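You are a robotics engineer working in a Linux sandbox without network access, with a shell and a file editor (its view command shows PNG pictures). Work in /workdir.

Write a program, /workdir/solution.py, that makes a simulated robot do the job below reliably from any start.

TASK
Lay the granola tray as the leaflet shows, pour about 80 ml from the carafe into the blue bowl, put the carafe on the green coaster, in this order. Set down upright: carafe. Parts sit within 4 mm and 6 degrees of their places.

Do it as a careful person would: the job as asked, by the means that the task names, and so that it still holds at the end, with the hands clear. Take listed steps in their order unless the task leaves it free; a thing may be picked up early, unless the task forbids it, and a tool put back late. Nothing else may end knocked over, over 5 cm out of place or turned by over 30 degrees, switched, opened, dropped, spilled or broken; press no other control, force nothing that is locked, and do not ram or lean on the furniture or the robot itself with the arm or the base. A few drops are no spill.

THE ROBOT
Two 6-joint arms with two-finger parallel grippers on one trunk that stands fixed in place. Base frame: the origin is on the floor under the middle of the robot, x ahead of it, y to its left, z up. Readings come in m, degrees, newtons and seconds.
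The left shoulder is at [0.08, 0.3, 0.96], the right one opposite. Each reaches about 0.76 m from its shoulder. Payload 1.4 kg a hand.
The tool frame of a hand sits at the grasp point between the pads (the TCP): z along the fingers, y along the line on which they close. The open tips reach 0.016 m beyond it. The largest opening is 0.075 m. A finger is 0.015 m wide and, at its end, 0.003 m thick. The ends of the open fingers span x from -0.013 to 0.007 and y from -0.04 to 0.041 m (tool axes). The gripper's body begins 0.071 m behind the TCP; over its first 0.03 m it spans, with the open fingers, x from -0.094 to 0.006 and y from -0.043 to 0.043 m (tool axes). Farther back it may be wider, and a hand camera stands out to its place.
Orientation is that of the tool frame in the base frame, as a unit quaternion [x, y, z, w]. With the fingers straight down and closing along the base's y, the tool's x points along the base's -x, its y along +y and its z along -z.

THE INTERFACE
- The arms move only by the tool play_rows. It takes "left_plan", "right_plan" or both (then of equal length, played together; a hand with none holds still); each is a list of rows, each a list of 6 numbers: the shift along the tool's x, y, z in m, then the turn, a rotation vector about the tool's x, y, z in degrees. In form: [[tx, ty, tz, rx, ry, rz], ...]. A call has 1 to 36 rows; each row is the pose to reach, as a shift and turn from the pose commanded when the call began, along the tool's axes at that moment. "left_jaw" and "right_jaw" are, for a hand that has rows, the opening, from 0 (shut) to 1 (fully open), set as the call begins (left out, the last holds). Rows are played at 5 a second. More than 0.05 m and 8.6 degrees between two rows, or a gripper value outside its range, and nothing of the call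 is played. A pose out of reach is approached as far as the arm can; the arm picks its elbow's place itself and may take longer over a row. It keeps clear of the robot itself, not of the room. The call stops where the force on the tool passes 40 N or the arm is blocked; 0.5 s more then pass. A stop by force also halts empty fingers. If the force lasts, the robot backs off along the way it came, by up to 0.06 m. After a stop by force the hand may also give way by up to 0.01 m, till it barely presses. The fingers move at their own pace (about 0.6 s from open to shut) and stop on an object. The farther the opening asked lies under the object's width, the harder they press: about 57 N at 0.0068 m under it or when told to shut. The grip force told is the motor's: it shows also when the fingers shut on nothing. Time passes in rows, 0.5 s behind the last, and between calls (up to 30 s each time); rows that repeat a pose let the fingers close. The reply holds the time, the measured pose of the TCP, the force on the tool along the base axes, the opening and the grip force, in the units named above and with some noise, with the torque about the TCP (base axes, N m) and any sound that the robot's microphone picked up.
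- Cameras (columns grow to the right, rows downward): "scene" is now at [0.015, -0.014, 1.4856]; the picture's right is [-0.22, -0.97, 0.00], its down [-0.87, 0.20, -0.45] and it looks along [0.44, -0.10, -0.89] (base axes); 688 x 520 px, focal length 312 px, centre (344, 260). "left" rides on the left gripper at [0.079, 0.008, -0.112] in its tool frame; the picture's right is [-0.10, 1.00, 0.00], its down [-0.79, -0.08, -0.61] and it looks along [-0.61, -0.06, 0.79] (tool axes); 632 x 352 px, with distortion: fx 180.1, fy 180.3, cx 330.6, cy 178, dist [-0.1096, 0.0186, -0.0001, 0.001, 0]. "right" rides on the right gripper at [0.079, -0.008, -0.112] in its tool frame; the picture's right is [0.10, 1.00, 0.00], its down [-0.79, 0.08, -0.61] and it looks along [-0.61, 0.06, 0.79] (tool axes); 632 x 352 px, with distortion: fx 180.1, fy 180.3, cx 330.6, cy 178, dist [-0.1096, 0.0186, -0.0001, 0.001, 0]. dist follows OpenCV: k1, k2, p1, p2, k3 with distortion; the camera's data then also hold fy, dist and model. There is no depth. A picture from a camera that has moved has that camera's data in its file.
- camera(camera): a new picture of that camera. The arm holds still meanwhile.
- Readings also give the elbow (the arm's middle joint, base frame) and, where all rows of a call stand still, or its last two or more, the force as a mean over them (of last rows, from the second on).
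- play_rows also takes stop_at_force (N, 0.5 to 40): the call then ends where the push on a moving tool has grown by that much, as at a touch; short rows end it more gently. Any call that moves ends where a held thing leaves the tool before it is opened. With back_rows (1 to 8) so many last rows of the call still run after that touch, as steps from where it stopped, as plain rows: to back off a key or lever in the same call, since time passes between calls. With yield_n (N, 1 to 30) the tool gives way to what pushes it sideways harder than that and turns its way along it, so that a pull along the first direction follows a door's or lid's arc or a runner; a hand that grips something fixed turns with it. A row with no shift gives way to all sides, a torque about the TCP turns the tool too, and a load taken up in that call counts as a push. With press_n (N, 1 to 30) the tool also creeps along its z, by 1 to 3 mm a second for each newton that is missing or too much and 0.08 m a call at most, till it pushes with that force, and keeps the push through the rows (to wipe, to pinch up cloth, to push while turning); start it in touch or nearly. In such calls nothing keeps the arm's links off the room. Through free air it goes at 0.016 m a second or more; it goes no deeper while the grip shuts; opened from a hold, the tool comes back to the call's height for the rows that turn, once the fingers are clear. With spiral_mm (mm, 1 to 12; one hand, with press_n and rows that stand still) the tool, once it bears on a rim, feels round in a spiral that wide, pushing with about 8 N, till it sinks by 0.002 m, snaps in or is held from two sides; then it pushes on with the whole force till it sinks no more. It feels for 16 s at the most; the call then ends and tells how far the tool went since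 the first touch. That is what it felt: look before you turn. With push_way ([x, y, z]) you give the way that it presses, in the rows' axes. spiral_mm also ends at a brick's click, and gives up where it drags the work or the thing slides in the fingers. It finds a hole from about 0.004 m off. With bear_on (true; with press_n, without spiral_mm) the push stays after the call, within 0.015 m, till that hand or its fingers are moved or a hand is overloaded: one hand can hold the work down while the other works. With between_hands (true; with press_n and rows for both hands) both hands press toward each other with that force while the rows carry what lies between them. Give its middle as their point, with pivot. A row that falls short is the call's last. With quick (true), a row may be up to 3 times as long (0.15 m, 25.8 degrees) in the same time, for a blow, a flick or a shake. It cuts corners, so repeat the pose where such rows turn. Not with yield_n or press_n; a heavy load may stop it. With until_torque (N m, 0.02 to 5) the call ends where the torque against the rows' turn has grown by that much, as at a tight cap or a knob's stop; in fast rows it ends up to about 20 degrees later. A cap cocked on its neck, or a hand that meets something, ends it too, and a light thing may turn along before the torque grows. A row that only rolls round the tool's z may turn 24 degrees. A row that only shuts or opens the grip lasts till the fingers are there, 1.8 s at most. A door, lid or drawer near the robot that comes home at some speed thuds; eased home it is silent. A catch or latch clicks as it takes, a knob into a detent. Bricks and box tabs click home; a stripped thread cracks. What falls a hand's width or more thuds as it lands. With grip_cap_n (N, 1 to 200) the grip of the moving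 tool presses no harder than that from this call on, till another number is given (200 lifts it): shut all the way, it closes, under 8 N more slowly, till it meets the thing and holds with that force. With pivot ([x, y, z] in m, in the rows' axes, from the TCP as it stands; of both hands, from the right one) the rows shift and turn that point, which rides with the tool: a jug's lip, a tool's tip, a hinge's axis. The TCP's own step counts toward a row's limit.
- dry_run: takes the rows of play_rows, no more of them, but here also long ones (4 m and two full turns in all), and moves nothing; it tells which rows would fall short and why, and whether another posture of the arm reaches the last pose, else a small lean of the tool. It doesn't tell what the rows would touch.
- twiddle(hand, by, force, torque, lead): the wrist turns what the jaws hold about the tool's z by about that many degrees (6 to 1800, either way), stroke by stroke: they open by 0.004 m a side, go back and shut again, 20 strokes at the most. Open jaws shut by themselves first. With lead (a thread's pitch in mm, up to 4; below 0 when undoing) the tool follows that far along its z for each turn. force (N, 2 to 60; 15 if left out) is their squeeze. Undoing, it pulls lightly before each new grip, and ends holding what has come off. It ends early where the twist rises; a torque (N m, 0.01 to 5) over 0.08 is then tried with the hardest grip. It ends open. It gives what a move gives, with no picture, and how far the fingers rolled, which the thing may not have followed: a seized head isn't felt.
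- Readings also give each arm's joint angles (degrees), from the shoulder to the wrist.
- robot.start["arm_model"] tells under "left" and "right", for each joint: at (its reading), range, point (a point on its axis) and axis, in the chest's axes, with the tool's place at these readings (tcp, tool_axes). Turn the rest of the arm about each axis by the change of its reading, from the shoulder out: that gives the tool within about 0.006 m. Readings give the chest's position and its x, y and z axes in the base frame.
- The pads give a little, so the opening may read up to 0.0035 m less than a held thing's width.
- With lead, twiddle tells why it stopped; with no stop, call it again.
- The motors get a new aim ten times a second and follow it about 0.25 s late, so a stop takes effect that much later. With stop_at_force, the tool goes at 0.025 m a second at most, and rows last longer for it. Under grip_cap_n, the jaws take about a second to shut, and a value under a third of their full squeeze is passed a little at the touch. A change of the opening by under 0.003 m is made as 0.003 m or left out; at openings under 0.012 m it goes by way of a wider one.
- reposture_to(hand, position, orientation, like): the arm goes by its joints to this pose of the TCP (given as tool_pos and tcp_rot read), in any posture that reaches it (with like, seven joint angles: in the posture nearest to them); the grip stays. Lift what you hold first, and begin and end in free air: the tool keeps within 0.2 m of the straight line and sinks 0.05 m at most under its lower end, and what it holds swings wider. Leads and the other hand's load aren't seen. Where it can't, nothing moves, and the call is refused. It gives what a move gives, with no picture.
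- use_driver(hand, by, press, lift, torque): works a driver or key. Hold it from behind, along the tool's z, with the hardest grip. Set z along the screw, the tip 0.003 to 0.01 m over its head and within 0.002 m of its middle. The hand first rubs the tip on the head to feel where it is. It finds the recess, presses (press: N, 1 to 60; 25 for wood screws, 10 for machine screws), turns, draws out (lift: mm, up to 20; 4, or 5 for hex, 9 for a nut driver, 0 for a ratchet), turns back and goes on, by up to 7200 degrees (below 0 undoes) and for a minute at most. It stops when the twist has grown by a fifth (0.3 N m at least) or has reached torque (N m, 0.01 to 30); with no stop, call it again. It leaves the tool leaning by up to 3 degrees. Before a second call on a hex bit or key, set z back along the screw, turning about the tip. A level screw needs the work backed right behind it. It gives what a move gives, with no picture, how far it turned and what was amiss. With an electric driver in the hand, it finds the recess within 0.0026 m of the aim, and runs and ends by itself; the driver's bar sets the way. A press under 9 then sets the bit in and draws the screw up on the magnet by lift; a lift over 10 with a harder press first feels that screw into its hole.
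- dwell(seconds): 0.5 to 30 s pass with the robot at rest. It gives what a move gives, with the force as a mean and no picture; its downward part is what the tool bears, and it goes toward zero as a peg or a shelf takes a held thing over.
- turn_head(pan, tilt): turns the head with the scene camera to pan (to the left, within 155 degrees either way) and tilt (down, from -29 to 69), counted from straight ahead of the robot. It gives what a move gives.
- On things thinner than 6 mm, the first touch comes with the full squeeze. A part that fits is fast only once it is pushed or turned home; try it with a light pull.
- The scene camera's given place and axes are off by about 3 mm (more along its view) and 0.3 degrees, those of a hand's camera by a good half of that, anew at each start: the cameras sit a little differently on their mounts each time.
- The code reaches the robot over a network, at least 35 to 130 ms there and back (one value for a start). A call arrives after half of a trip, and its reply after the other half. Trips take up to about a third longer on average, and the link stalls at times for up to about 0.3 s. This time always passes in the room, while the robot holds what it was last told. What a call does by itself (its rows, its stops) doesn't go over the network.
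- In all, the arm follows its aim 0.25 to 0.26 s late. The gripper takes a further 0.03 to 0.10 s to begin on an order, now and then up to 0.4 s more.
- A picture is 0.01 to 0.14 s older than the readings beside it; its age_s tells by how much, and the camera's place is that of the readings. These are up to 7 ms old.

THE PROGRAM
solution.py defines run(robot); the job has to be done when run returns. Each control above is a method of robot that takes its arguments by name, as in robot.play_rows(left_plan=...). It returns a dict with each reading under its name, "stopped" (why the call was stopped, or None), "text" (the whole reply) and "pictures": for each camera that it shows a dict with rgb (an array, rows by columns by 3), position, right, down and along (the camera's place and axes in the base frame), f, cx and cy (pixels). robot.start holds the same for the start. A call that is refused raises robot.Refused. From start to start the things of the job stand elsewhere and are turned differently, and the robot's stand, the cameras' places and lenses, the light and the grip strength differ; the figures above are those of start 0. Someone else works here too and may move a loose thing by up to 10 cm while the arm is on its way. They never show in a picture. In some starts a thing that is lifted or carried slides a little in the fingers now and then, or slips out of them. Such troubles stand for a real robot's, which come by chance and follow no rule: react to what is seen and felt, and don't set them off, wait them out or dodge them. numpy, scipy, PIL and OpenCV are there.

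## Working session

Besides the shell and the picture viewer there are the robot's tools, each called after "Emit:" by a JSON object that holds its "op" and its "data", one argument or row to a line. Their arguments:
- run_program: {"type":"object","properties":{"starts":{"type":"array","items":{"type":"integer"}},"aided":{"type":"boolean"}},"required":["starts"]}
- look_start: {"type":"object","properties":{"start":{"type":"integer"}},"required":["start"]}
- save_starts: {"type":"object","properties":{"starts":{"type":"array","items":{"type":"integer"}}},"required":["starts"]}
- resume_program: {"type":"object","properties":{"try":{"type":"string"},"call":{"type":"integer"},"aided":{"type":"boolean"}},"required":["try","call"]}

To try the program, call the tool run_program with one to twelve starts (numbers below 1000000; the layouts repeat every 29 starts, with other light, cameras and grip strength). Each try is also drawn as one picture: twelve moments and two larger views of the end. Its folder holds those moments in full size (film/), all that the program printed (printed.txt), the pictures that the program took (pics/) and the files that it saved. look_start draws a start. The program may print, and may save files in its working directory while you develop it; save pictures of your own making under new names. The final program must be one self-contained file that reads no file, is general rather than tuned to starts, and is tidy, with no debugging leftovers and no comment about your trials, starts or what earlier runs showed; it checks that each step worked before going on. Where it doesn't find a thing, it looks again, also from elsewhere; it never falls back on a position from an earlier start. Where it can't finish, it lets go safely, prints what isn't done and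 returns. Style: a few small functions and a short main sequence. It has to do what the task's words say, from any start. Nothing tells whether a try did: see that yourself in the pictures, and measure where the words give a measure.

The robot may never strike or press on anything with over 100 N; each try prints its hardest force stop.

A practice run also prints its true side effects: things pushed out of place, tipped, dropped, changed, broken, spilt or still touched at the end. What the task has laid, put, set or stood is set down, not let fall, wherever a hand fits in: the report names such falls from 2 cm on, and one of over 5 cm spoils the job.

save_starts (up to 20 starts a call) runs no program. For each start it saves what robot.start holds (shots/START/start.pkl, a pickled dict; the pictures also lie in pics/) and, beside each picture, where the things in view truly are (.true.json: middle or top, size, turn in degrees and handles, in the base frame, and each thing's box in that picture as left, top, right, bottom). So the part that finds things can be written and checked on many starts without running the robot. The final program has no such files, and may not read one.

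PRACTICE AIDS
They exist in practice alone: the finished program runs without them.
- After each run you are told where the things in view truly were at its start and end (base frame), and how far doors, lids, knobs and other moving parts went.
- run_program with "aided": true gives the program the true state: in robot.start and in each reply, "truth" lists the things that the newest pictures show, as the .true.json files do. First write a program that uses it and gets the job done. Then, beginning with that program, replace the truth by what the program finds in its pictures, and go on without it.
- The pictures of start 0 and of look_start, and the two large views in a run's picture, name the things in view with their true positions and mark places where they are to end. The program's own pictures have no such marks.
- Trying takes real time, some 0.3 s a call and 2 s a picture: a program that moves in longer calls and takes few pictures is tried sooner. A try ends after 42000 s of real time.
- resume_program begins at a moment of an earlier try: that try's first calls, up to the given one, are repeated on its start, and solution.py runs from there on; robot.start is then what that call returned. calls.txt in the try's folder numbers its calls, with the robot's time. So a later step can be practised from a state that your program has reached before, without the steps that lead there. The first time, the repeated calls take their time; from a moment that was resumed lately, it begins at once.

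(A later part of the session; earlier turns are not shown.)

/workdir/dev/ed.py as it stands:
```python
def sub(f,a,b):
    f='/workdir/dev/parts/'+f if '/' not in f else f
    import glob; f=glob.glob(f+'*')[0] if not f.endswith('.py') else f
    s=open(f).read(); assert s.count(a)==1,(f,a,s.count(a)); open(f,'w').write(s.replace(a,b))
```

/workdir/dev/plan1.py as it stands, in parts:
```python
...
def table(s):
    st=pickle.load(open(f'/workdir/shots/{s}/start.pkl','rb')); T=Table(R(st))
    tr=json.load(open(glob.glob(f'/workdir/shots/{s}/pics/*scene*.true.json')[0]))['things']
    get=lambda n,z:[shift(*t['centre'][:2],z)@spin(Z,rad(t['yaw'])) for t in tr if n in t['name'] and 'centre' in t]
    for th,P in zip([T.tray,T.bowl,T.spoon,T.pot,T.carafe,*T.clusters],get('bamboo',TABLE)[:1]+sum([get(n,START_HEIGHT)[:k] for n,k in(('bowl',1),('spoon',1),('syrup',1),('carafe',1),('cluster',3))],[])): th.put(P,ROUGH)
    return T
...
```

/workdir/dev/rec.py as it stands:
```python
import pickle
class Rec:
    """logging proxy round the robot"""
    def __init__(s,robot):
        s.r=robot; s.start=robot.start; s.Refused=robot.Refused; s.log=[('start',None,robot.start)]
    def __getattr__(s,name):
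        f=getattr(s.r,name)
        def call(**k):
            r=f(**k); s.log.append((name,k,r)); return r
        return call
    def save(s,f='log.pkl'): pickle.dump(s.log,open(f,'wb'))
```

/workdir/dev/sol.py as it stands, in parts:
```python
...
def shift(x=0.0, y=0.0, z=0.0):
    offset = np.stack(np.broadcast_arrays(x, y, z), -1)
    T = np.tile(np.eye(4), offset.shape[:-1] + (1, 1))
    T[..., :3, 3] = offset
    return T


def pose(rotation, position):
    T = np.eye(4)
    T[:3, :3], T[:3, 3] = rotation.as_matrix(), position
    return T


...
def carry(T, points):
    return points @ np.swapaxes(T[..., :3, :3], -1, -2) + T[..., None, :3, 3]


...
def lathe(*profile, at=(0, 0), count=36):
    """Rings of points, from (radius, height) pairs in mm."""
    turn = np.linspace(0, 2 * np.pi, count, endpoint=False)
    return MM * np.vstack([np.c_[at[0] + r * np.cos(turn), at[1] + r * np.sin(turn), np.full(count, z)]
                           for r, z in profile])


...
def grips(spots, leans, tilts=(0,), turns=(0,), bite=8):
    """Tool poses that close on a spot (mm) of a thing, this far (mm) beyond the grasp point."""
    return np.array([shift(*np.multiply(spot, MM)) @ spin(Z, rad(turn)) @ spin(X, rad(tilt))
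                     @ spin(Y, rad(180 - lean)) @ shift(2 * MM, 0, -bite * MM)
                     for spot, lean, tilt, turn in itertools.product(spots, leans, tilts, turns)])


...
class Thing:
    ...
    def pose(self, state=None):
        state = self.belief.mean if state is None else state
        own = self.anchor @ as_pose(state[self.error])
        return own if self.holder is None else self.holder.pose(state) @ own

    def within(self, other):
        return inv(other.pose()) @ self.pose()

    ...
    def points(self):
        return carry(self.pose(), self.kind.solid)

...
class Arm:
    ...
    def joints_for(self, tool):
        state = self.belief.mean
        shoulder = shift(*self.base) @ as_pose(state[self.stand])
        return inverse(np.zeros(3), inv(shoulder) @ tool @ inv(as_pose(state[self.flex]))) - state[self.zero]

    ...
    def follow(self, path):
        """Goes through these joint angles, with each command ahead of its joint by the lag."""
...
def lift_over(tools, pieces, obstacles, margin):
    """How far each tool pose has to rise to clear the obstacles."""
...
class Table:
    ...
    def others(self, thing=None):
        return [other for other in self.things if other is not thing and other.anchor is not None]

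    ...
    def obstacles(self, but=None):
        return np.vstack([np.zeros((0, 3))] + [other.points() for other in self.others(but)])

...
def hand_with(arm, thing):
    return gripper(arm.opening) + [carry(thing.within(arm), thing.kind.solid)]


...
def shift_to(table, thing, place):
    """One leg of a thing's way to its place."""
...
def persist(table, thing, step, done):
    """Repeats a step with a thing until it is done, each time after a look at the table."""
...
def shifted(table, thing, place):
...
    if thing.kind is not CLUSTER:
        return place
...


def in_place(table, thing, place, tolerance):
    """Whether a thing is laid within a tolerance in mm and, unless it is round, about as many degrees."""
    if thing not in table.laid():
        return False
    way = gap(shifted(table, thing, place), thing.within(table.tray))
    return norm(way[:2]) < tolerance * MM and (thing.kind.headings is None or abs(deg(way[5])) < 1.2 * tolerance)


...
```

```bash
cd /workdir/dev; cat parts/40_arm.py parts/50_plan.py
```

```text
# ---------------------------------------------------------------- moving

FLEX = spread(1.5, 1.5, 0.35, 0.35)     # the part of an arm's error that changes with its posture


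def gap(start, end):
    """Shift and turn from one pose to another, along the base's axes."""
    return np.r_[end[:3, 3] - start[:3, 3], as_twist(end @ inv(start))[3:]]


def strides(start, end, length, turn):
    """How many steps of this length and turn lie between two poses."""
    way = gap(start, end)
    return max(norm(way[:3]) / length, norm(way[3:]) / turn)


class Arm:
    """Moves to true poses: it makes up for the errors of the readings and for the joints' friction."""

    def __init__(self, robot, belief, side, pair):
        self.robot, self.belief, self.side, self.pair = robot, belief, side, pair
        self.base = np.add(robot.start["arm_model"][side]["point"][0][:2] + [0], robot.start["chest position"])
        self.zero = belief.add(rad([1.5, 1.5, 1.5, 3, 3, 3]))
        self.stand = belief.add(spread(8, 8, 0.7, 0))
        self.flex = belief.add(FLEX)
        self.mount_error = belief.add(spread(1.2, 2, 0.15, 0.15))
        self.joints, self.lash = np.zeros(6), np.zeros(6)
        self.load = np.zeros(4)     # the middle of what is held, in the tool frame, times its weight
        self.start_from(robot.start)
        self.mount = inv(self.command) @ camera_pose(robot.start["pictures"][side])
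        self.parking = rad([70 * np.sign(self.base[Y]), 0, 95, 70, 0, 0])
        self.calibrated = False

    def read(self, reply):
        self.opening = reply[self.side + "_opening"]
        return pose(Rotation.from_quat(reply[self.side + "_tcp_rot"]), reply[self.side + "_tool_pos"])

    def note(self, reply):
        joints = inverse(self.base, self.read(reply))
        lead = self.aim - joints
        self.lash = np.where(np.abs(lead) > 0.4 * FRICTION_LAG, np.sign(lead) * BACKLASH, self.lash)
        self.belief.forget(self.flex, FLEX, keep=0.995 * np.exp(-norm(joints - self.lash - self.joints) / 1.2))
        self.joints = joints - self.lash

    def start_from(self, reply):
        """At the start and after a stop, the robot takes the measured pose for the command."""
        self.command = self.read(reply)
        self.aim = inverse(self.base, self.command)
        self.note(reply)

    def pose(self, state=None, joints=None):
        state, joints = self.belief.mean if state is None else state, self.joints if joints is None else joints
        shoulder = shift(*self.base) @ as_pose(state[self.stand])
        return shoulder @ forward(np.zeros(3), joints + state[self.zero]) @ as_pose(state[self.flex])

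    def joints_for(self, tool):
        state = self.belief.mean
        shoulder = shift(*self.base) @ as_pose(state[self.stand])
        return inverse(np.zeros(3), inv(shoulder) @ tool @ inv(as_pose(state[self.flex]))) - state[self.zero]

    def look(self):
        """A picture from the hand, taken once the arm is at rest."""
        for _ in range(4):
            picture = self.robot.camera(camera=self.side)["pictures"][self.side]
            expected = forward(self.base, self.joints + self.lash) @ self.mount
            if strides(expected, camera_pose(picture), 2 * MM, rad(0.45)) < 1:
                break
            self.note(self.robot.dwell(seconds=0.5))
        return View(picture, self.belief, lambda state: self.pose(state) @ self.mount @ as_pose(state[self.mount_error]),
                    np.r_[self.zero, self.stand, self.flex, self.mount_error],
                    [carry(self.pose(), piece) for piece in gripper(self.opening)[:5]])

    def sag(self, joints):
        """How far the load bends each joint."""
        energy = (forward(self.base, joints + 1e-4 * np.eye(7, 6)) @ self.load)[:, Z]
        return (energy[:6] - energy[6]) / 1e-4 / STIFFNESS

    def play(self, aims, **options):
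        commands = forward(self.base, np.array([aim + self.sag(aim) for aim in aims]))
        rows = [as_twist(inv(self.command) @ command) * np.repeat([1, deg(1)], 3) for command in commands]
        try:
            reply = self.robot.play_rows(**{self.side + "_plan": np.array(rows).tolist()}, **options)
        except self.robot.Refused as refusal:
            raise Trouble(f"a move was refused: {refusal}") from refusal
        self.command, self.aim = commands[-1], aims[-1]
        self.note(reply)
        if reply["stopped"]:
            for arm in self.pair:
                arm.start_from(reply)
            raise Trouble(f"the {self.side} arm was stopped: {reply['stopped']}")
        if "out of reach" in reply["text"] and np.abs(self.aim - self.joints).max() > rad(4):
            with suppress(self.robot.Refused):
                self.robot.reposture_to(hand=self.side, position=reply[self.side + "_tool_pos"],
                                        orientation=reply[self.side + "_tcp_rot"], like=reply[self.side + "_joint angles"])
            self.start_from(reply)
            raise Trouble(f"the {self.side} arm fell short")

    def jaw(self, opening, **options):
        self.play([self.aim] * 3, **{self.side + "_jaw": min(opening / WIDEST, 1)}, **options)

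    def let_loose(self, opening):
        self.load = np.zeros(4)
        self.jaw(opening)

    def send(self, aims):
        """Commands these joint angles one after another, in rows that are short enough."""
        steps = [self.aim]
        for aim in aims:
            rows = strides(*forward(self.base, np.array([steps[-1], aim])), 42 * MM, rad(7.5))
            steps += list(np.linspace(steps[-1], aim, int(rows) + 2)[1:])
        steps = steps[1:] + steps[-1:] * 2
        for first in range(0, len(steps), 36):
            self.play(steps[first:first + 36])

    def follow(self, path):
        """Goes through these joint angles, with each command ahead of its joint by the lag."""
        at, lead, aims = self.joints, np.zeros(6), []
        for joints in path:
            moving = np.abs(joints - at) > rad(0.1)
            at, lead = np.where(moving, joints, at), np.where(moving, np.sign(joints - at) * FRICTION_LAG, lead)
            aims.append(at + lead)
        self.send(aims)

    def nudge(self, step):
        """A small step. A joint that goes on its way keeps its lag; one that turns back rather falls short."""
        way, lead = np.sign(step), self.aim - self.joints
        lag = np.clip(way * lead, 0.8 * FRICTION_LAG, 1.8 * FRICTION_LAG)
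        self.send([self.joints + np.where(way, step + way * lag, 0.5 * lead)])

    def glide(self, *corners, pace=20 * MM):
        """Goes through these joint angles, easing in and out; the pace is the length of a row."""
        if slack(self.base, corners[-1]) < rad(-4):
            raise Trouble(f"the {self.side} arm cannot reach")
        corners = np.clip([self.joints, *corners], LOW - rad(2), HIGH + rad(2))
        tools = forward(self.base, corners)
        way = np.cumsum([0] + [strides(a, b, pace, pace / 0.3) + 1e-6 for a, b in zip(tools, tools[1:])])
        time = np.linspace(0, 1, int(way[-1] + np.sqrt(2 * way[-1])) + 2)[1:]
        stations = way[-1] * time**2 * (3 - 2 * time)
        self.follow(np.column_stack([np.interp(stations, way, angles) for angles in corners.T]))

    def move(self, tool, pace=20 * MM):
        self.glide(self.joints_for(tool), pace=pace)

    def settle(self, target, tolerance, point=np.eye(4)):
        """Brings a point that rides with the tool to the target, by small steps of as few joints as will do."""
        misses = [np.inf] * 3
        for _ in range(10):
            here = self.pose() @ point
            miss = gap(here, target) / tolerance
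            misses.append(norm(miss))
            slopes = np.array([gap(here, moved @ point) / tolerance
                               for moved in self.pose(joints=self.joints + 1e-4 * np.eye(6))]).T / 1e-4
            steps = np.array([chosen * np.linalg.lstsq(slopes * chosen, miss, rcond=1e-3)[0]
                              for chosen in itertools.product((0, 1), repeat=6)])
            scatter = np.hypot((steps != 0) * JOINT_SCATTER, 0.2 * steps) * norm(slopes, axis=0)
            left = norm(miss - steps @ slopes.T, axis=1)**2 + norm(scatter, axis=1)**2
            if norm(miss) < 1 or norm(miss) > 0.9 * misses[-4] or left.min() > 0.8 * norm(miss)**2:
                return
            self.nudge(np.clip(self.joints + steps[left.argmin()], LOW - rad(2), HIGH + rad(2)) - self.joints)


# ---------------------------------------------------------------- planning

ROUND = turns(0, 360, 10)
LIP_RADIUS, LIP_HEIGHT = 19 * MM, 112 * MM


def hover(tools, share=1.0):
    """Where the hand waits above a grip."""
    return shift(z=share * 50 * MM) @ tools @ shift(z=share * -35 * MM)


def strain(arm, stages, pieces, obstacles):
    """What it costs to pass each row of tool poses: more near the joints' ends and near obstacles."""
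    room = slack(arm.base, arm.joints_for(stages)).min(1)
    costs, within = np.full(len(stages), np.inf), room > rad(2)
    gaps = clearance(stages[within, 0], pieces, obstacles)
    costs[within] = 6 * np.exp(-room[within] / rad(6)) + 5 * np.exp(-gaps / (3 * MM))
    return costs


def grip_costs(arm, kind, at, obstacles, taking):
    """For each of a kind's grips, the cost to take or leave it here and the side of a round thing that suits best."""
    opening = kind.opening + 4 * MM if taking else kind.width + kind.parting + MM
    sides = ROUND if kind.headings is None else ROUND[:1]
    tools = (at @ sides[:, None] @ kind.grips).reshape(-1, 4, 4)
    stages = np.stack([tools, hover(tools), shift(z=60 * MM) @ tools], 1)
    costs = strain(arm, stages, gripper(opening), obstacles).reshape(len(sides), -1)
    return costs.min(0) + np.linspace(0, 0.4, len(kind.grips)), sides[costs.argmin(0)]


def first_leg(arms, kind, places, obstacles):
    """The cheapest way from the first place to the last, by any others.

    Gives its cost and, of its first leg, the arm, the grip and the thing's pose at the end.
    """
    takes = [[grip_costs(arm, kind, place, obstacles, True) for arm in arms] for place in places[:-1]]
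    leaves = [[grip_costs(arm, kind, place, obstacles, False) for arm in arms] for place in places[1:]]
    to_take, to_leave = (np.array([[cost for cost, _ in row] for row in rows]) for rows in (takes, leaves))
    legs = to_take[:, None] + to_leave + 2
    rest = np.r_[np.full(len(places) - 2, np.inf), 0]
    for _ in range(2):
        rest[:-1] = (legs[1:].min((2, 3)) + rest).min(1)
    total = legs[0] + rest[:, None, None]
    stop, hand, grip = np.unravel_index(total.argmin(), total.shape)
    taken, left = takes[0][hand][1][grip], leaves[stop][hand][1][grip]
    return total.min(), arms[hand], taken @ kind.grips[grip], places[stop + 1] @ left @ inv(taken)


def cluster_places(arms, tray):
    """The clusters' places, in the order that leaves the fingers most room in the bowl."""
    def cost(order):
        obstacles, total = carry(tray @ BOWL_PLACE, BOWL.solid), 0
        for place in order:
            total += min(grip_costs(arm, CLUSTER, tray @ place, obstacles, False)[0].min() for arm in arms)
            obstacles = np.r_[obstacles, carry(tray @ place, CLUSTER.solid)]
        return total

    return min(itertools.permutations(CLUSTER_PLACES), key=cost)


def viewpoint(arm, point, stance, obstacles):
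    """A tool pose from which the hand's camera sees a point, as near to a stance as the arm can stand.

    A stance is the slope and the turn of the line of sight in degrees, and its length in mm.
    """
    changes = np.array(list(itertools.product(range(-24, 25, 6), range(-45, 46, 15), (-30, 0, 30), (-14, -7, 0))))
    slope, turn, distance, off_fingers = (changes + (*stance, 25)).T
    tools = (shift(*point) @ spin(Z, np.arctan2(*(point - arm.base)[1::-1]) + rad(turn)) @ spin(Y, rad(180 - slope))
             @ shift(z=-distance * MM) @ spin(Y, rad(off_fingers)) @ shift(*-arm.mount[:3, 3]))
    costs = strain(arm, tools[:, None], gripper(WIDEST), obstacles[::3] + (0, 0, 20 * MM))
    if costs.min() == np.inf:
        raise Trouble(f"the {arm.side} hand cannot get there to look")
    return tools[np.argmin(costs + norm(changes / (12, 25, 40, 20), axis=1))]


def lift_over(tools, pieces, obstacles, margin):
    """How far each tool pose has to rise to clear the obstacles."""
    lift, blocked = np.zeros(len(tools)), np.full(len(tools), True)
    while blocked.any():
        gaps = np.full(len(tools), np.inf)
        gaps[blocked] = clearance((shift(z=lift) @ tools)[blocked], pieces, obstacles)
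        blocked = gaps < margin
        lift += 4 * MM * blocked
    return lift


def route(arm, goal, pieces, obstacles, level=None):
    """Joint angles along a low, clear way to a tool pose. A frame that rides with the tool can be kept level."""
    start, end = arm.pose(), arm.joints_for(goal)
    share = np.linspace(0, 1, int(strides(start, goal, 25 * MM, rad(8))) + 3)
    tools = arm.pose(joints=arm.joints + share[:, None] * (end - arm.joints))
    if level is not None:
        tools = np.array([levelled(tool @ level, 0) @ inv(level) for tool in tools])
    line, ways = goal[:3, 3] - start[:3, 3], []
    aside = np.cross(line, (0, 0, 1)) / (norm(line[:2]) + 0.05)
    margin = np.minimum(5 + 60 * np.sin(np.pi * share), 16) * MM
    for bow in (0, 0.06, -0.06, 0.12, -0.12):
        tools[:, :3, 3] = start[:3, 3] + np.outer(share, line) + bow * np.outer(np.sin(np.pi * share), aside)
        lift = maximum_filter1d(lift_over(tools, pieces, obstacles, margin), 3)
        path = arm.joints_for(shift(z=lift) @ tools)
        ways.append((lift.max() + 0.15 * abs(bow) + max(rad(3) - slack(arm.base, path).min(), 0), [*path, end]))
        if ways[-1][0] < 20 * MM:
            break
    return min(ways, key=lambda way: way[0])[1]


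def tipped(bowl, way, side, tilts):
    """Poses of the carafe with its lip over the bowl's middle. It pours toward `way`, over its own `side`."""
    return (shift(*bowl[:3, 3]) @ spin(Z, way) @ shift(z=60 * MM) @ spin(Y, tilts)
            @ shift(-LIP_RADIUS, 0, -LIP_HEIGHT) @ spin(Z, -side))


def pour_plan(arm, grip, bowl, obstacles):
    """The cheapest way to pour with this grip: its cost, the way that the milk runs and the carafe's side."""
    tilts, ways, options = rad([90, 70, 50, 25, 0]), rad(np.arange(0, 360, 10)), []
    rise, pieces = shift(z=np.cos(tilts) * 110 * MM), gripper(CARAFE.width)
    stream = bowl[:3, 3] + MM * np.linspace((0, 0, 60), (15, 0, 10), 8)
    for side in rad(np.arange(-60, 61, 15)):
        dry = clearance(tipped(bowl, 0, side, tilts[:3]) @ grip, pieces, stream).min()
        costs = strain(arm, rise @ tipped(bowl, ways[:, None], side, tilts) @ grip, pieces, obstacles)
        options.append((costs.min() + 5 * np.exp((8 * MM - dry) / (3 * MM)), ways[costs.argmin()], side))
    return min(options)
```

```bash
cd /workdir/dev; cat parts/60_table.py parts/70_handle.py
```

```text
# ---------------------------------------------------------------- the table

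ROUGH, NUDGED, DRAGGED = spread(10, 2, 1, 6), spread(1.5, 0.2, 0.2, 1), spread(1.5, 0, 0, 0.5)
WIDE_STANCES = (36, 0, 360), (48, 35, 310), (40, -35, 320)
STEEP_STANCES = (18, 30, 230), (18, -30, 230)
CLOSE_STANCES = (18, 0, 220), (30, 60, 200), (30, -60, 200)


class Table:
    """The robot, and what it knows of the things before it."""

    def __init__(self, robot):
        self.robot, self.belief, self.arms = robot, Belief(), []
        self.arms += [Arm(robot, self.belief, side, self.arms) for side in ("left", "right")]
        self.head_error = self.belief.add(spread(3, 5, 0.3, 0.3))
        self.things = [Thing(self.belief, kind) for kind in (TRAY, LEAFLET, BOWL, SPOON, POT, CARAFE, *[CLUSTER] * 3)]
        self.tray, self.leaflet, self.bowl, self.spoon, self.pot, self.carafe, *self.clusters = self.things
        self.first_level, self.poured = None, 0

    def others(self, thing=None):
        return [other for other in self.things if other is not thing and other.anchor is not None]

    def laid(self):
        return [thing for thing in self.things if thing.holder is self.tray]

    def obstacles(self, but=None):
        return np.vstack([np.zeros((0, 3))] + [other.points() for other in self.others(but)])

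    def over_tray(self, points):
        return (np.abs(carry(inv(self.tray.pose()), points)[..., :2]) < (0.15, 0.115)).all(-1)

    def over_bowl(self, points):
        return norm((points - self.bowl.pose()[:3, 3])[..., :2], axis=-1) < 58 * MM

    def see(self, view, thing):
        """Fits a thing to a picture, as far as the things before it let it show."""
        eye = view.pose()[:3, 3]
        nearer = [other for other in self.others(thing) if other.kind.grips is not None and
                  (thing is self.tray or other.distance(eye) < thing.distance(eye))]
        hidden = view.covered([outline for other in nearer for outline in other.pieces()])
        if thing.kind is CLUSTER and self.over_bowl(thing.pose()[:3, 3]):
            wall = view.covered(self.bowl.pieces()) & ~view.covered([carry(self.bowl.pose(), lathe((57, 48)))])
            hidden = wall | view.covered([other.points() for other in self.others(thing) if other.kind is CLUSTER])
        elif thing.kind is CLUSTER and self.over_tray(thing.points()).any():
            return view.without(hidden).fit(thing, least=0.6) or view.speckled().without(hidden).fit(thing) or None
        return view.without(hidden).fit(thing)

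    def spot(self, view, thing, doubt):
        """Fits a thing where it is believed to be, and failing that with more doubt."""
        seen = self.see(view, thing)
        if seen is False:
            thing.loosen(doubt)
            seen = self.see(view, thing)
        return seen

    def bearings(self, view, but=None):
        """Fits the tray, and the bowl once it stands on it. Tells whether the tray was seen."""
        seen = self.see(view, self.tray)
        if self.bowl in self.laid() and self.bowl is not but:
            self.see(view, self.bowl)
        return seen

    def head_view(self, pan, tilt):
        for arm in self.arms:
            self.park(arm)
        self.robot.turn_head(pan=pan, tilt=tilt)
        picture = self.robot.camera(camera="scene")["pictures"]["scene"]
        return View(picture, self.belief, lambda state: camera_pose(picture) @ as_pose(state[self.head_error]),
                    self.head_error)

    def hand_view(self, arm, point, stance):
        self.travel(arm, viewpoint(arm, point, stance, self.obstacles()))
        return arm.look()

    def travel(self, arm, tool):
        arm.glide(*route(arm, tool, gripper(arm.opening), self.obstacles()), pace=35 * MM)

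    def park(self, arm):
        if norm(arm.joints - arm.parking) > rad(12):
            self.travel(arm, arm.pose(joints=arm.parking))

    def take_turn(self, arm):
        """Gets the other arm out of the way. An arm's first turn begins with some looks at the tray."""
        for other in self.arms:
            if other is not arm:
                self.park(other)
        if not arm.calibrated:
            views = (self.hand_view(arm, self.tray.pose()[:3, 3], stance) for stance in WIDE_STANCES)
            arm.calibrated = sum(bool(self.see(view, self.tray)) for view in views) > 1
        if not arm.calibrated:
            raise Trouble(f"the {arm.side} hand does not see the tray")


def stayed(table, view, thing):
    """Whether the leaflet, the tray or a cluster in the bowl is where it was. The other things are sought anew."""
    if thing.anchor is None:
        return False
    snug = thing.kind is CLUSTER and table.over_bowl(thing.pose()[:3, 3])
    return thing is table.leaflet or (thing is table.tray or snug) and table.see(view, thing)


def seek(table, view, cast, thing, known):
    """Searches a picture for a thing, near its last place if it has one and apart from the known things."""
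    kind, loose, new = thing.kind, thing.kind.grips is not None, thing.anchor is None
    spots = area(0.15, 0.95, -0.8, 0.7, START_HEIGHT if loose else TABLE)
    near = {"cluster": table.bowl, "pot": table.spoon, "carafe": table.pot}.get(kind.name) if new else thing
    away = norm(spots - near.pose()[:3, 3], axis=2) if near in table.others() else np.full(spots.shape[:2], 0.2)
    favour = 0.1 * (away < 15 * MM) * (kind is CLUSTER) - (away > 0.3)
    if loose:
        x, y, _ = np.moveaxis(carry(inv(table.leaflet.pose()), spots), -1, 0)
        favour -= (x > -0.02) & (np.abs(y) < 0.3)
        favour -= sum(0.15 * (norm((spots - blank)[..., :2], axis=2) < 15 * MM) for blank in thing.blanks)
        spots[table.over_tray(spots), Z] = TABLE + FLOOR + 2 * MM
    small = [piece for other in known if other.kind in (SPOON, POT, CLUSTER) for piece in other.pieces()]
    hidden = cv2.dilate(view.covered(small).astype(np.uint8), np.ones((3, 3))) > 0
    on_wood = kind is CLUSTER and table.over_tray(spots) & ~table.over_bowl(spots)
    score, at = search(view.without(hidden), kind, cast, spots, favour - on_wood)
    if score < kind.least and kind is CLUSTER:
        close = on_wood & (norm(spots - view.pose()[:3, 3], axis=2) < 0.27)
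        patches = view.speckled().without(hidden | view.covered(table.bowl.pieces()))
        score, at = search(patches, kind, cast, spots, np.where(close, favour + 0.12 * (thing.origin is not None), -1))
    if score < kind.least:
        return False
    untouched = new or thing.origin is None and thing.distance(at[:3, 3]) < 15 * MM
    thing.put(at, spread(12, 0, 0, 4) if not loose else spread(10, 0.7, 0.3, 6) if untouched else ROUGH)
    table.see(view, thing)
    return True


def lookouts(table, needed):
    """Pictures of the table: from the head, and from the hands over the needed thing's last place and all about."""
    def closely():
        for arm in sorted(table.arms, key=lambda arm: needed.distance(arm.base)):
            for stance in CLOSE_STANCES:
                with suppress(Trouble):
                    table.take_turn(arm)
                    yield table.hand_view(arm, needed.pose()[:3, 3], stance)

    if needed.kind is CLUSTER and needed.origin is not None and needed.holder is None:
        yield from itertools.islice(closely(), 3)
    for pan, tilt in ((0, 62), (-20, 54), (20, 54)):
        yield table.head_view(pan, tilt)
    if needed in table.others():
        yield from closely()
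    for arm in table.arms if table.tray in table.others() else ():
        table.take_turn(arm)
        for share, turn in itertools.product((1.3, 0.4), (25, -25)):
            yield table.hand_view(arm, np.array([0.52, share * arm.base[Y], TABLE]), (30, turn, 340))


def survey(table, needed):
    """Finds the things that are not laid yet, and looks from elsewhere until it has those of the needed kind."""
    known = table.laid()
    for view in lookouts(table, needed):
        top = view.pixels(area(0.25, 0.75, -0.7, 0.55, TABLE))
        cast = np.median(view.sample(view.tone, top)[view.sample(view.free, top) > 0.99], 0)
        for thing in table.things:
            if thing not in known and (stayed(table, view, thing) or seek(table, view, cast, thing, known)):
                known.append(thing)
            if thing.anchor is None and thing.kind in (TRAY, LEAFLET, BOWL):
                break
        missing = [thing for thing in table.things
                   if thing not in known and (thing.kind in (TRAY, needed.kind) or thing.anchor is None)]
        if not missing:
            return
    raise Trouble("not found: " + ", ".join(thing.kind.name for thing in missing))


# ---------------------------------------------------------------- handling

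def hand_with(arm, thing):
    return gripper(arm.opening) + [carry(thing.within(arm), thing.kind.solid)]


def holds(arm, thing):
    return arm.opening > 1.5 * MM and abs(arm.opening - thing.kind.width) < 9 * MM


def bear(arm, thing, less=0.0):
    """Makes up for the thing's weight from the next move on."""
    arm.load = (thing.kind.weight - less) * thing.within(arm) @ np.r_[thing.kind.solid.mean(0), 1]


def check_hold(table, arm, thing):
    """Looks how the thing lies in the fingers, and gives the picture."""
    view = arm.look()
    thing.loosen(spread(*thing.kind.play))
    if table.spot(view, thing, spread(5, 8, 10, 10)) is False or not holds(arm, thing):
        raise Trouble(f"the {thing.kind.name} is no longer seen in the fingers")
    return view


def pick(table, arm, thing, grip):
    kind = thing.kind
    thing.blanks.append(thing.pose()[:3, 3])
    table.take_turn(arm)
    arm.jaw(kind.opening + 10 * MM)
    table.travel(arm, hover(thing.pose() @ grip))
    for share, opening in ((0.5, kind.opening + 10 * MM), (0, kind.opening)):
        view = arm.look()
        table.bearings(view, but=thing)
        if table.spot(view, thing, ROUGH * share) is False and (share or kind is not CLUSTER):
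            raise Trouble(f"the {kind.name} is not where it was")
        arm.jaw(opening)
        arm.move(hover(thing.pose() @ grip, share))
        arm.settle(hover(thing.pose() @ grip, share), spread(1.5, 2, 2.5, 2.5))
    table.see(arm.look(), thing)
    arm.settle(thing.pose() @ grip, spread(1.5, 1.2, 2.5, 2.5))
    thing.origin = thing.pose()
    arm.jaw(0, grip_cap_n=kind.squeeze)
    if not holds(arm, thing):
        raise Trouble(f"the fingers missed the {kind.name}")
    thing.blanks.clear()
    thing.loosen(spread(*kind.play) * (1.3, 1.3, 0.2, 1, 1, 1.3))
    table.see(arm.look(), thing)
    thing.put(thing.pose(), spread(*kind.play), arm)
    bear(arm, thing)
    arm.move(shift(z=25 * MM) @ arm.pose(), pace=12 * MM)
    check_hold(table, arm, thing)


def bring(table, arm, thing, at):
    held, pieces = thing.within(arm), hand_with(arm, thing)
    tool = at @ inv(held)
    tool[Z, 3] += lift_over(tool[None], pieces, table.obstacles(thing), 8 * MM)[0]
    arm.glide(*route(arm, tool, pieces, table.obstacles(thing), held), pace=18 * MM)


def withdraw(arm):
    for pace in (12 * MM, 20 * MM):
        with suppress(Trouble):
            arm.move(hover(arm.pose(), 0.5), pace=pace)


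def release(arm, thing, height, support):
    thing.put(levelled(thing.pose(), height), spread(2, 0.4, 0.5, 3), support)
    arm.let_loose(arm.opening + thing.kind.parting)
    withdraw(arm)


def look_over(table, arm, point):
    """Looks down on what is laid, from two sides. What should show there and does not counts as not laid."""
    table.tray.loosen(DRAGGED)
    verdicts = {thing: [] for thing in table.laid() if thing.kind is not CLUSTER or not table.poured}
    for thing in verdicts:
        thing.loosen(NUDGED)
    for stance in STEEP_STANCES:
        view = table.hand_view(arm, point, stance)
        if not table.spot(view, table.tray, 4 * DRAGGED):
            raise Trouble("the tray is not where it was")
        for thing, seen in verdicts.items():
            seen.append(table.spot(view, thing, 3 * NUDGED) if thing.distance(point) < 0.1 or thing is table.bowl else None)
    for thing, seen in verdicts.items():
        if False in seen and True not in seen:
            print(f"the {thing.kind.name} is not where it was set down")
            thing.put(thing.pose(), ROUGH)


def set_down(table, arm, thing, place):
    """Sets the held thing on a place in the tray's frame, and looks where it has come to stand."""
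    target = lambda height: shift(z=height) @ table.tray.pose() @ place
    bring(table, arm, thing, target(30 * MM))
    if not table.bearings(check_hold(table, arm, thing)):
        raise Trouble("the tray is not where it was")
    for height in (26 * MM, 9 * MM, 1.5 * MM):
        arm.move(target(height) @ inv(thing.within(arm)), pace=10 * MM)
        view = arm.look()
        table.bearings(view)
        thing.loosen(0.3 * spread(*thing.kind.play))
        table.see(view, thing)
        arm.settle(target(height), spread(1, min(height / MM, 3), 2, 1.2 if thing.kind is SPOON else 6), thing.within(arm))
    release(arm, thing, target(0)[Z, 3], table.tray)
    look_over(table, arm, thing.pose()[:3, 3])


def shift_to(table, thing, place):
    """One leg of a thing's way to its place."""
    kind, goal = thing.kind, table.tray.pose() @ place
    cost, arm, grip, target = first_leg(table.arms, kind, [thing.pose(), goal], table.obstacles(thing))
    if cost > 4.5:
        rests = [table.tray.pose() @ rest for rest in kind.rests]
        cost, arm, grip, target = first_leg(table.arms, kind, [thing.pose(), *rests, goal], table.obstacles(thing))
    if cost == np.inf:
        raise Trouble(f"the {kind.name} is out of reach")
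    place = inv(table.tray.pose()) @ target
    pick(table, arm, thing, grip)
    set_down(table, arm, thing, place)


def let_go(table, thing):
    """After a trouble: puts back what a hand still holds, and lifts the open hands."""
    for arm in table.arms:
        if thing.holder is arm:
            if holds(arm, thing):
                bring(table, arm, thing, shift(z=20 * MM) @ thing.origin)
                with suppress(Trouble):
                    arm.move(thing.origin @ inv(thing.within(arm)), pace=8 * MM)
            thing.put(levelled(thing.pose(), START_HEIGHT), ROUGH)
        if arm.load.any() or arm.opening < thing.kind.opening - 3 * MM:
            arm.let_loose(thing.kind.opening)
        if arm.pose()[Z, 3] < TABLE + 0.12:
            withdraw(arm)
    if thing in table.others():
        thing.put(thing.pose(), ROUGH)


def persist(table, thing, step, done):
    """Repeats a step with a thing until it is done, each time after a look at the table."""
    for _ in range(9):
        if done():
            return
        try:
            if thing.holder in table.arms:
                let_go(table, thing)
            survey(table, thing)
            step()
        except Trouble as trouble:
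            print(f"{trouble}; looking again")
            with suppress(Trouble):
                let_go(table, thing)
    raise Trouble(f"it did not work with the {thing.kind.name}")


def shifted(table, thing, place):
    """A cluster's place goes a third of the way that the bowl is off its own."""
    if thing.kind is not CLUSTER:
        return place
    return shift(*gap(BOWL_PLACE, table.bowl.within(table.tray))[:2] / 3) @ place


def in_place(table, thing, place, tolerance):
    """Whether a thing is laid within a tolerance in mm and, unless it is round, about as many degrees."""
    if thing not in table.laid():
        return False
    way = gap(shifted(table, thing, place), thing.within(table.tray))
    return norm(way[:2]) < tolerance * MM and (thing.kind.headings is None or abs(deg(way[5])) < 1.2 * tolerance)


def lay(table, thing, place, tolerance):
    persist(table, thing, lambda: shift_to(table, thing, shifted(table, thing, place)),
            lambda: in_place(table, thing, place, tolerance))
```

```bash
cd /workdir/dev; cat parts/80_pour.py parts/90_main.py; cat full.txt; cat build.sh; cat ed.py
```

```text
# ---------------------------------------------------------------- pouring

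PORTION, NEAR_ENOUGH, ML_PER_METRE = 80, 8, 1780
# The level of the milk that stays in the carafe, against the tilt that it has had.
LEVELS, TILTS = MM * np.array([10, 14.5, 21.5, 31, 42.5, 54, 64, 71, 79]), rad([95, 91, 87, 83, 79, 75, 71, 67, 61])
HEIGHTS = MM * np.arange(10, 96, 0.5)


def milk_line(view, carafe):
    """For each height in the carafe, how much of an edge runs level round its near side and its far side."""
    at = carafe.pose()
    eye, up = (inv(at) @ view.pose())[:3, 3], at[Z, :3]
    arcs = np.arctan2(eye[Y], eye[X]) + rad(np.linspace((-55, 130), (55, 230), 30).T.ravel())
    radius = np.interp(HEIGHTS, MM * np.array([75, 95]), MM * np.array([24, 18]))[:, None]
    x, y = radius * np.cos(arcs), radius * np.sin(arcs)
    surfaces = np.stack([x, y, HEIGHTS[:, None] - (up[X] * x + up[Y] * y) / up[Z]], -1)
    below, above = (view.sample(view.tone, view.pixels(carry(at @ shift(z=z), surfaces))) for z in (-MM, MM))
    step = uniform_filter1d((above - below).reshape(-1, 2, 30, 3), 11, axis=2) * (1, 2, 2)
    near, far = np.tanh(norm(step, axis=3) / 0.12).mean(2).T
    return near, np.where(HEIGHTS < eye @ up / up[Z] - 8 * MM, far, near)


def milk_level(lines, low, high):
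    """The height between two bounds where the pictures show the surface. Below it the near side is plain."""
    near, far = gaussian_filter1d(np.mean(lines, 0), 1, axis=1)
    clutter = np.r_[np.zeros(8), np.cumsum(np.maximum(near - 0.3, 0))[:-8]] / 20
    scores = (near + far - clutter) * (low < HEIGHTS) * (HEIGHTS < high)
    return HEIGHTS[scores.argmax()]


def tip(table, arm, plan, tilt, speed):
    """Tilts the carafe about its lip, as low over the bowl as it can go; the speed is in degrees a second."""
    carafe, start = table.carafe, slant(table.carafe.pose())
    tilts = np.linspace(start, tilt, int(5 * abs(deg(tilt - start)) / speed) + 2)
    tools = tipped(table.bowl.pose(), *plan, tilts) @ inv(carafe.within(arm))
    lift = lift_over(tools, hand_with(arm, carafe), table.obstacles(carafe), 8 * MM)
    arm.follow(arm.joints_for(shift(z=lift) @ tools))


def look_while_tipped(table, arm, plan, tilt):
    tip(table, arm, plan, rad(tilt), 22)
    view = check_hold(table, arm, table.carafe)
    table.bearings(view)
    return view


def gauge(table, arm, plan, tilts):
    """Looks at the milk from some tilts short of pouring."""
    return [milk_line(look_while_tipped(table, arm, plan, tilt), table.carafe) for tilt in tilts]


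def pour(table, arm):
    """Tilts the carafe as far as leaves the right level in it, reads the level, and tops up if need be."""
    carafe, extra = table.carafe, 0
    _, *plan = pour_plan(arm, inv(carafe.within(arm)), table.bowl.pose(), table.obstacles(carafe))
    lines = [milk_line(arm.look(), carafe)]
    bring(table, arm, carafe, tipped(table.bowl.pose(), *plan, 0))
    level = milk_level(lines + gauge(table, arm, plan, [2]), 0 if table.first_level else 45 * MM, 1)
    table.first_level = table.first_level or level
    goal = table.first_level - PORTION / ML_PER_METRE
    for _ in range(3):
        table.poured = (table.first_level - level) * ML_PER_METRE
        if table.poured > PORTION - NEAR_ENOUGH:
            return
        tilt = min(np.interp(goal + 1.5 * MM, LEVELS, TILTS) + extra, rad(96))
        look_while_tipped(table, arm, plan, 45)
        tip(table, arm, plan, tilt, 8)
        table.robot.dwell(seconds=3)
        bear(arm, carafe, less=0.01 * PORTION)
        table.see(arm.look(), table.tray)
        level = milk_level(gauge(table, arm, plan, [10, 0]), 0, level + 3 * MM)
        extra = tilt - np.interp(level, LEVELS, TILTS)
        print("levels", table.first_level, level, deg(tilt))
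    table.poured = (table.first_level - level) * ML_PER_METRE


def serve(table):
    """Takes the carafe with a grip that suits the bowl and the coaster too, pours, and sets it down."""
    carafe, obstacles, options = table.carafe, table.obstacles(table.carafe), []
    for arm in table.arms:
        takes, sides = grip_costs(arm, CARAFE, carafe.pose(), obstacles, True)
        leaves, ends = grip_costs(arm, CARAFE, table.tray.pose() @ COASTER, obstacles, False)
        pours = [pour_plan(arm, grip, table.bowl.pose(), obstacles)[0] for grip in CARAFE.grips]
        options += zip(takes + pours + leaves, itertools.repeat(arm), CARAFE.grips, sides, ends)
    cost, arm, grip, side, end = min(options, key=lambda option: option[0])
    print("serve", cost, arm.side)
    if cost > 12 and carafe.holder is None:
        return shift_to(table, carafe, CARAFE.rests[0])
    carafe.put(carafe.pose() @ side, ROUGH)
    pick(table, arm, carafe, grip)
    pour(table, arm)
    set_down(table, arm, carafe, COASTER @ end)


# ---------------------------------------------------------------- the job

def lay_tray(table):
    survey(table, table.bowl)
    parts = [(table.bowl, BOWL_PLACE), *zip(table.clusters, cluster_places(table.arms, table.tray.pose())),
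             (table.spoon, SPOON_PLACE), (table.pot, POT_PLACE)]
    for _ in range(2 * len(parts)):
        left = [part for part in parts if not in_place(table, *part, 4 if part[0] is table.bowl else 3)]
        if not left:
            return
        lay(table, *left[0], 2.4)
    raise Trouble("the parts do not stay in their places")


def pour_milk(table):
    persist(table, table.carafe, lambda: serve(table), lambda: table.poured > PORTION - NEAR_ENOUGH)
    print(f"{table.poured:.0f} ml poured")


def leave_carafe(table):
    lay(table, table.carafe, COASTER, 4)


def run(robot):
    table = Table(robot)
    steps = [("lay the tray", lay_tray), ("pour the milk", pour_milk), ("put the carafe on the coaster", leave_carafe)]
    try:
        while steps:
            steps[0][1](table)
            steps.pop(0)
    except Trouble as trouble:
        print(f"Not done: {', '.join(name for name, _ in steps)} ({trouble})")
    for arm in table.arms:
        with suppress(Trouble):
            table.park(arm)
import sys; sys.path.insert(0,'/workdir/dev')
import importlib.util
spec=importlib.util.spec_from_file_location('mytrace','/workdir/dev/spy.py'); tr=importlib.util.module_from_spec(spec); spec.loader.exec_module(tr)
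from sol import *
S=tr.sol
def run(robot): tr.go(robot,main)
def main(robot): S.run(robot)
#!/bin/bash
cat /workdir/dev/parts/*.py > /workdir/dev/sol.py
def sub(f,a,b):
    f='/workdir/dev/parts/'+f if '/' not in f else f
    import glob; f=glob.glob(f+'*')[0] if not f.endswith('.py') else f
    s=open(f).read(); assert s.count(a)==1,(f,a,s.count(a)); open(f,'w').write(s.replace(a,b))
```

```bash
cd /workdir/dev; cp -r parts parts_c8; cat > e1.py <<'EOF'
from ed import sub
sub('60','''    def obstacles(self, but=None):
        return np.vstack([np.zeros((0, 3))] + [other.points() for other in self.others(but)])
''','''    def obstacles(self, but=None):
        """Points on the other things. The carafe also has to keep out of the bowl's mouth."""
        mouth = carry(self.bowl.pose(), lathe((45, 47), (30, 47), (15, 47))) if but is self.carafe else np.zeros((0, 3))
        return np.vstack([mouth] + [other.points() for other in self.others(but)])
''')
sub('80','''    lift = lift_over(tools, hand_with(arm, carafe), table.obstacles(carafe), 8 * MM)
    arm.follow(arm.joints_for(shift(z=lift) @ tools))''','''    lift = lift_over(tools, hand_with(arm, carafe), table.obstacles(carafe), 10 * MM)
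    arm.follow(arm.joints_for(shift(z=maximum_filter1d(lift, 3)) @ tools))''')
sub('80','''    for _ in range(3):
        table.poured''','''    for short in (12 * MM, 0, 0, 0):
        table.poured''')
sub('80','np.interp(goal + 1.5 * MM, LEVELS, TILTS)','np.interp(goal + 1.5 * MM + short, LEVELS, TILTS)')
sub('80','''    if cost > 12 and carafe.holder is None:''','''    if carafe.holder is None and (cost > 12 or carafe.origin is not None):''')
sub('20','grips=grips([(0, 0, 12)], (15, 22','grips=grips([(0, 0, 14)], (15, 22')
sub('70','(26 * MM, 9 * MM, 1.5 * MM)','(26 * MM, 9 * MM, 2 * MM)')
sub('70','''def shifted(table, thing, place):
    """A cluster's place goes a third of the way that the bowl is off its own."""
    if thing.kind is not CLUSTER:
        return place
    return shift(*gap(BOWL_PLACE, table.bowl.within(table.tray))[:2] / 3) @ place


''','')
sub('70','gap(shifted(table, thing, place), thing','gap(place, thing')
sub('70','''    persist(table, thing, lambda: shift_to(table, thing, shifted(table, thing, place)),
            lambda: in_place(table, thing, place, tolerance))''','''    persist(table, thing, lambda: shift_to(table, thing, place), lambda: in_place(table, thing, place, tolerance))''')
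EOF
python e1.py; sed -n 1,200p spy.py; cat score.py; cat inj.txt
```

```text
"""logging round the program: every call, every fit with the truth beside it"""
import sys,pickle,traceback; sys.path.insert(0,'/workdir/dev')
import numpy as np, sol
from rec import Rec
def snapshot(T,v,th):
    who=T.arms+T.things
    return dict(mean=T.belief.mean.copy(),cov=T.belief.cov.astype(np.float32),arms=[(a.joints.copy(),a.opening) for a in T.arms],
        things=[(t.anchor,None if t.holder is None else who.index(t.holder)) for t in T.things],i=T.things.index(th))
def freeze(T):
    who=T.arms+T.things
    return dict(mean=T.belief.mean.copy(),cov=T.belief.cov.copy(),arms=[{k:v for k,v in a.__dict__.items() if k not in('robot','belief','pair')} for a in T.arms],
        things=[(t.anchor,None if t.holder is None else who.index(t.holder)) for t in T.things],extra={k:v for k,v in T.__dict__.items() if isinstance(v,(float,int,np.ndarray))})
def thaw(R,run,call):
    """the table as it was at a checkpoint of an earlier run"""
    import glob; d=sorted(glob.glob(f'/workdir/runs/{run}*'))[-1]; start,marks=pickle.load(open(d+'/marks.pkl','rb')); n=marks[call]
    now=R.start; R.start=start; R.log[0]=('start',None,start); T=sol.Table(R); who=T.arms+T.things; T.belief.mean,T.belief.cov=n['mean'],n['cov']
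    for a,s in zip(T.arms,n['arms']): a.__dict__.update(s)
    for t,(a,h) in zip(T.things,n['things']): t.anchor,t.holder=a,None if h is None else who[h]
    T.__dict__.update(n.get('extra',{})); R.offset=call; return T
def wrap(robot):
    R=Rec(robot); R.fits=[]; R.events=[]; R.marks={}; R.offset=0
    fit=sol.View.fit
    def spy(v,th,*a,**k):
        sol.View.debug=None; before=th.pose(); T=R.table; snap=snapshot(T,v,th); ok=fit(v,th,*a,**k)
        R.fits.append(dict(snap=snap,call=max(i for i,x in enumerate(R.log) if x[0]=='camera'),name=th.kind.name,ok=ok,before=before,pose=th.pose(),cam=v.pose(),debug=sol.View.debug,
            held=isinstance(th.holder,sol.Arm),tray=T.tray.pose() if T else None,sd=np.sqrt(np.diag(th.belief.cov)[th.error]),tools=[a.pose() for a in T.arms] if T else None))
        return ok
    sol.View.fit=spy
    init=sol.Table.__init__
    def made(s,*a,**k): init(s,*a,**k); R.table=s
    sol.Table.__init__=made
    def log(name):
        f=getattr(sol,name)
        def g(*a,**k):
            import copy; R.marks[R.offset+len(R.log)-1]=copy.deepcopy(freeze(R.table))
            R.events.append((len(R.log)-1,name,[x.kind.name if isinstance(x,sol.Thing) else x.side if isinstance(x,sol.Arm) else x for x in a if not isinstance(x,sol.Table)]))
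            try: return f(*a,**k)
            except sol.Trouble as e: R.events.append((len(R.log)-1,'TROUBLE '+name,str(e))); raise
        setattr(sol,name,g)
    settle=sol.Arm.settle
    def settled(a,target,tol,point=np.eye(4)):
        n=len(R.log); g0=sol.gap(a.pose()@point,target); settle(a,target,tol,point)
        R.events.append((len(R.log)-1,'settle',dict(n=len(R.log)-n,g0=g0,g1=sol.gap(a.pose()@point,target),tol=tol,side=a.side)))
    sol.Arm.settle=settled
    sol.mark=lambda:print('mark',R.offset+len(R.log)-1)
    for n in ('mark','survey','pick','set_down','release','lay','pour','serve','look_over','let_go'): log(n)
    return R
def go(robot,main):
    R=wrap(robot)
    try: main(R)
    except Exception: e=sys.exc_info(); print('EXC',repr(e[1]),[(f.name,f.lineno) for f in traceback.extract_tb(e[2]) if 'sol' in f.filename][-3:])
    finally:
        for n,k,r in R.log:
            if n not in ('camera','start'): r.pop('pictures',None)
        R.save(); pickle.dump((R.start,R.marks),open('marks.pkl','wb')); pickle.dump((R.fits,R.events),open('fits.pkl','wb'))
"""true errors of the laid parts, from the last truth in the log"""
from an import *
PL={'bowl':[BOWL_PLACE],'cluster':CLUSTER_PLACES,'spoon':[SPOON_PLACE],'syrup':[POT_PLACE],'carafe':[COASTER]}
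def state(L,upto=None):
    out={}; T0=None
    for i,(n,k,r) in enumerate(L[:upto]):
        tr=r.get('truth') or []
        for t in tr:
            if 'bamboo' in t['name']: T0=shift(*t['centre'][:2],.74)@spin(Z,rad(t['yaw']))
        for t in tr:
            for nm,ps in PL.items():
                if nm in t['name'] and 'centre' in t and T0 is not None:
                    c=(inv(T0)@[*t['centre'],1])[:3]; j=int(np.argmin([norm(c[:2]-p[:2,3]) for p in ps])); e=(c-ps[j][:3,3])*1e3
                    if nm=='cluster' and norm(e[:2])>16: continue
                    out[nm,j]=(e,(t['yaw']-deg(heading(T0@ps[j]))+180)%360-180,t['tilt'],i)
    return out
def line(o): return ' '.join('%s(%.0f,%.0f)%s%s%s'%(n[:2],*e[:2],'y%.0f'%y if n=='spoon' else '','t%.0f'%t if t>2 else '','!' if norm(e[:2])>3.3 else '') for (n,j),(e,y,t,i) in sorted(o.items()))
if __name__=='__main__':
  for run in sys.argv[1:]:
    for d in sorted(glob.glob(f'/workdir/runs/{run}*'),key=lambda d:int(d.split('start')[-1])):
        L,F,E=load(d.split('/')[-1]+'/'); print(d.split('/')[-1],len(L),line(state(L)),'| picks',''.join(r[0][0].upper()+r[1][:2]+' ' for c,n,r in E if n=='pick'))
        for c,n,r in E:
            if n in('TROUBLE pick','TROUBLE set_down','TROUBLE pour','TROUBLE survey','TROUBLE let_go'): print('     ',c,n[8:],r[:110])
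        for c,n,r in E:
            if n=='pour':
                i=[i for i,x in enumerate(L) if i>c and x[0]=='dwell' and x[1]['seconds']==3]
                for i in i[:1]:
                    f=[f for f in F if f['call']>i][0]; held=[g for g in F if g['call']<i and g['name']=='carafe'][-1]; s=int(r[0]=='right')
                    P=f['tools'][s]@inv(held['tools'][s])@held['pose']; print('      pour at',i,'believed %.1f'%deg(slant(P)),'true',[t['tilt'] for t in L[f['call']][2]['truth'] if t['name']=='carafe'],'at45 %.1f/%.0f'%err(L,held)[2:],'before',line({k:v for k,v in state(L,c).items() if k[0]=='cluster'}))
import sys; sys.path.insert(0,'/workdir/dev')
import importlib.util
spec=importlib.util.spec_from_file_location('mytrace','/workdir/dev/spy.py'); tr=importlib.util.module_from_spec(spec); spec.loader.exec_module(tr)
from sol import *
S=tr.sol
def run(robot): tr.go(robot,main)
def main(robot):
    rng=np.random.default_rng(int(abs(robot.start['right_tool_pos'][1])*1e4)); bring0=S.bring; n=[0,rng.integers(1,4)]
    def bring(table,arm,thing,at):
        n[0]+=thing.kind is CLUSTER
        if thing.kind is CLUSTER and n[0]==n[1]:
            B=table.bowl.pose()[:3,3]; d=(thing.pose()[:3,3]-B)*(1,1,0); p=B+d/norm(d)*rng.uniform(.075,.11); at=at.copy(); at[:3,3]=p+(0,0,.045)
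            bring0(table,arm,thing,at); arm.jaw(.04); arm.jaw(0); raise Trouble('injected')
        bring0(table,arm,thing,at)
    S.bring=bring; S.run(robot)
```

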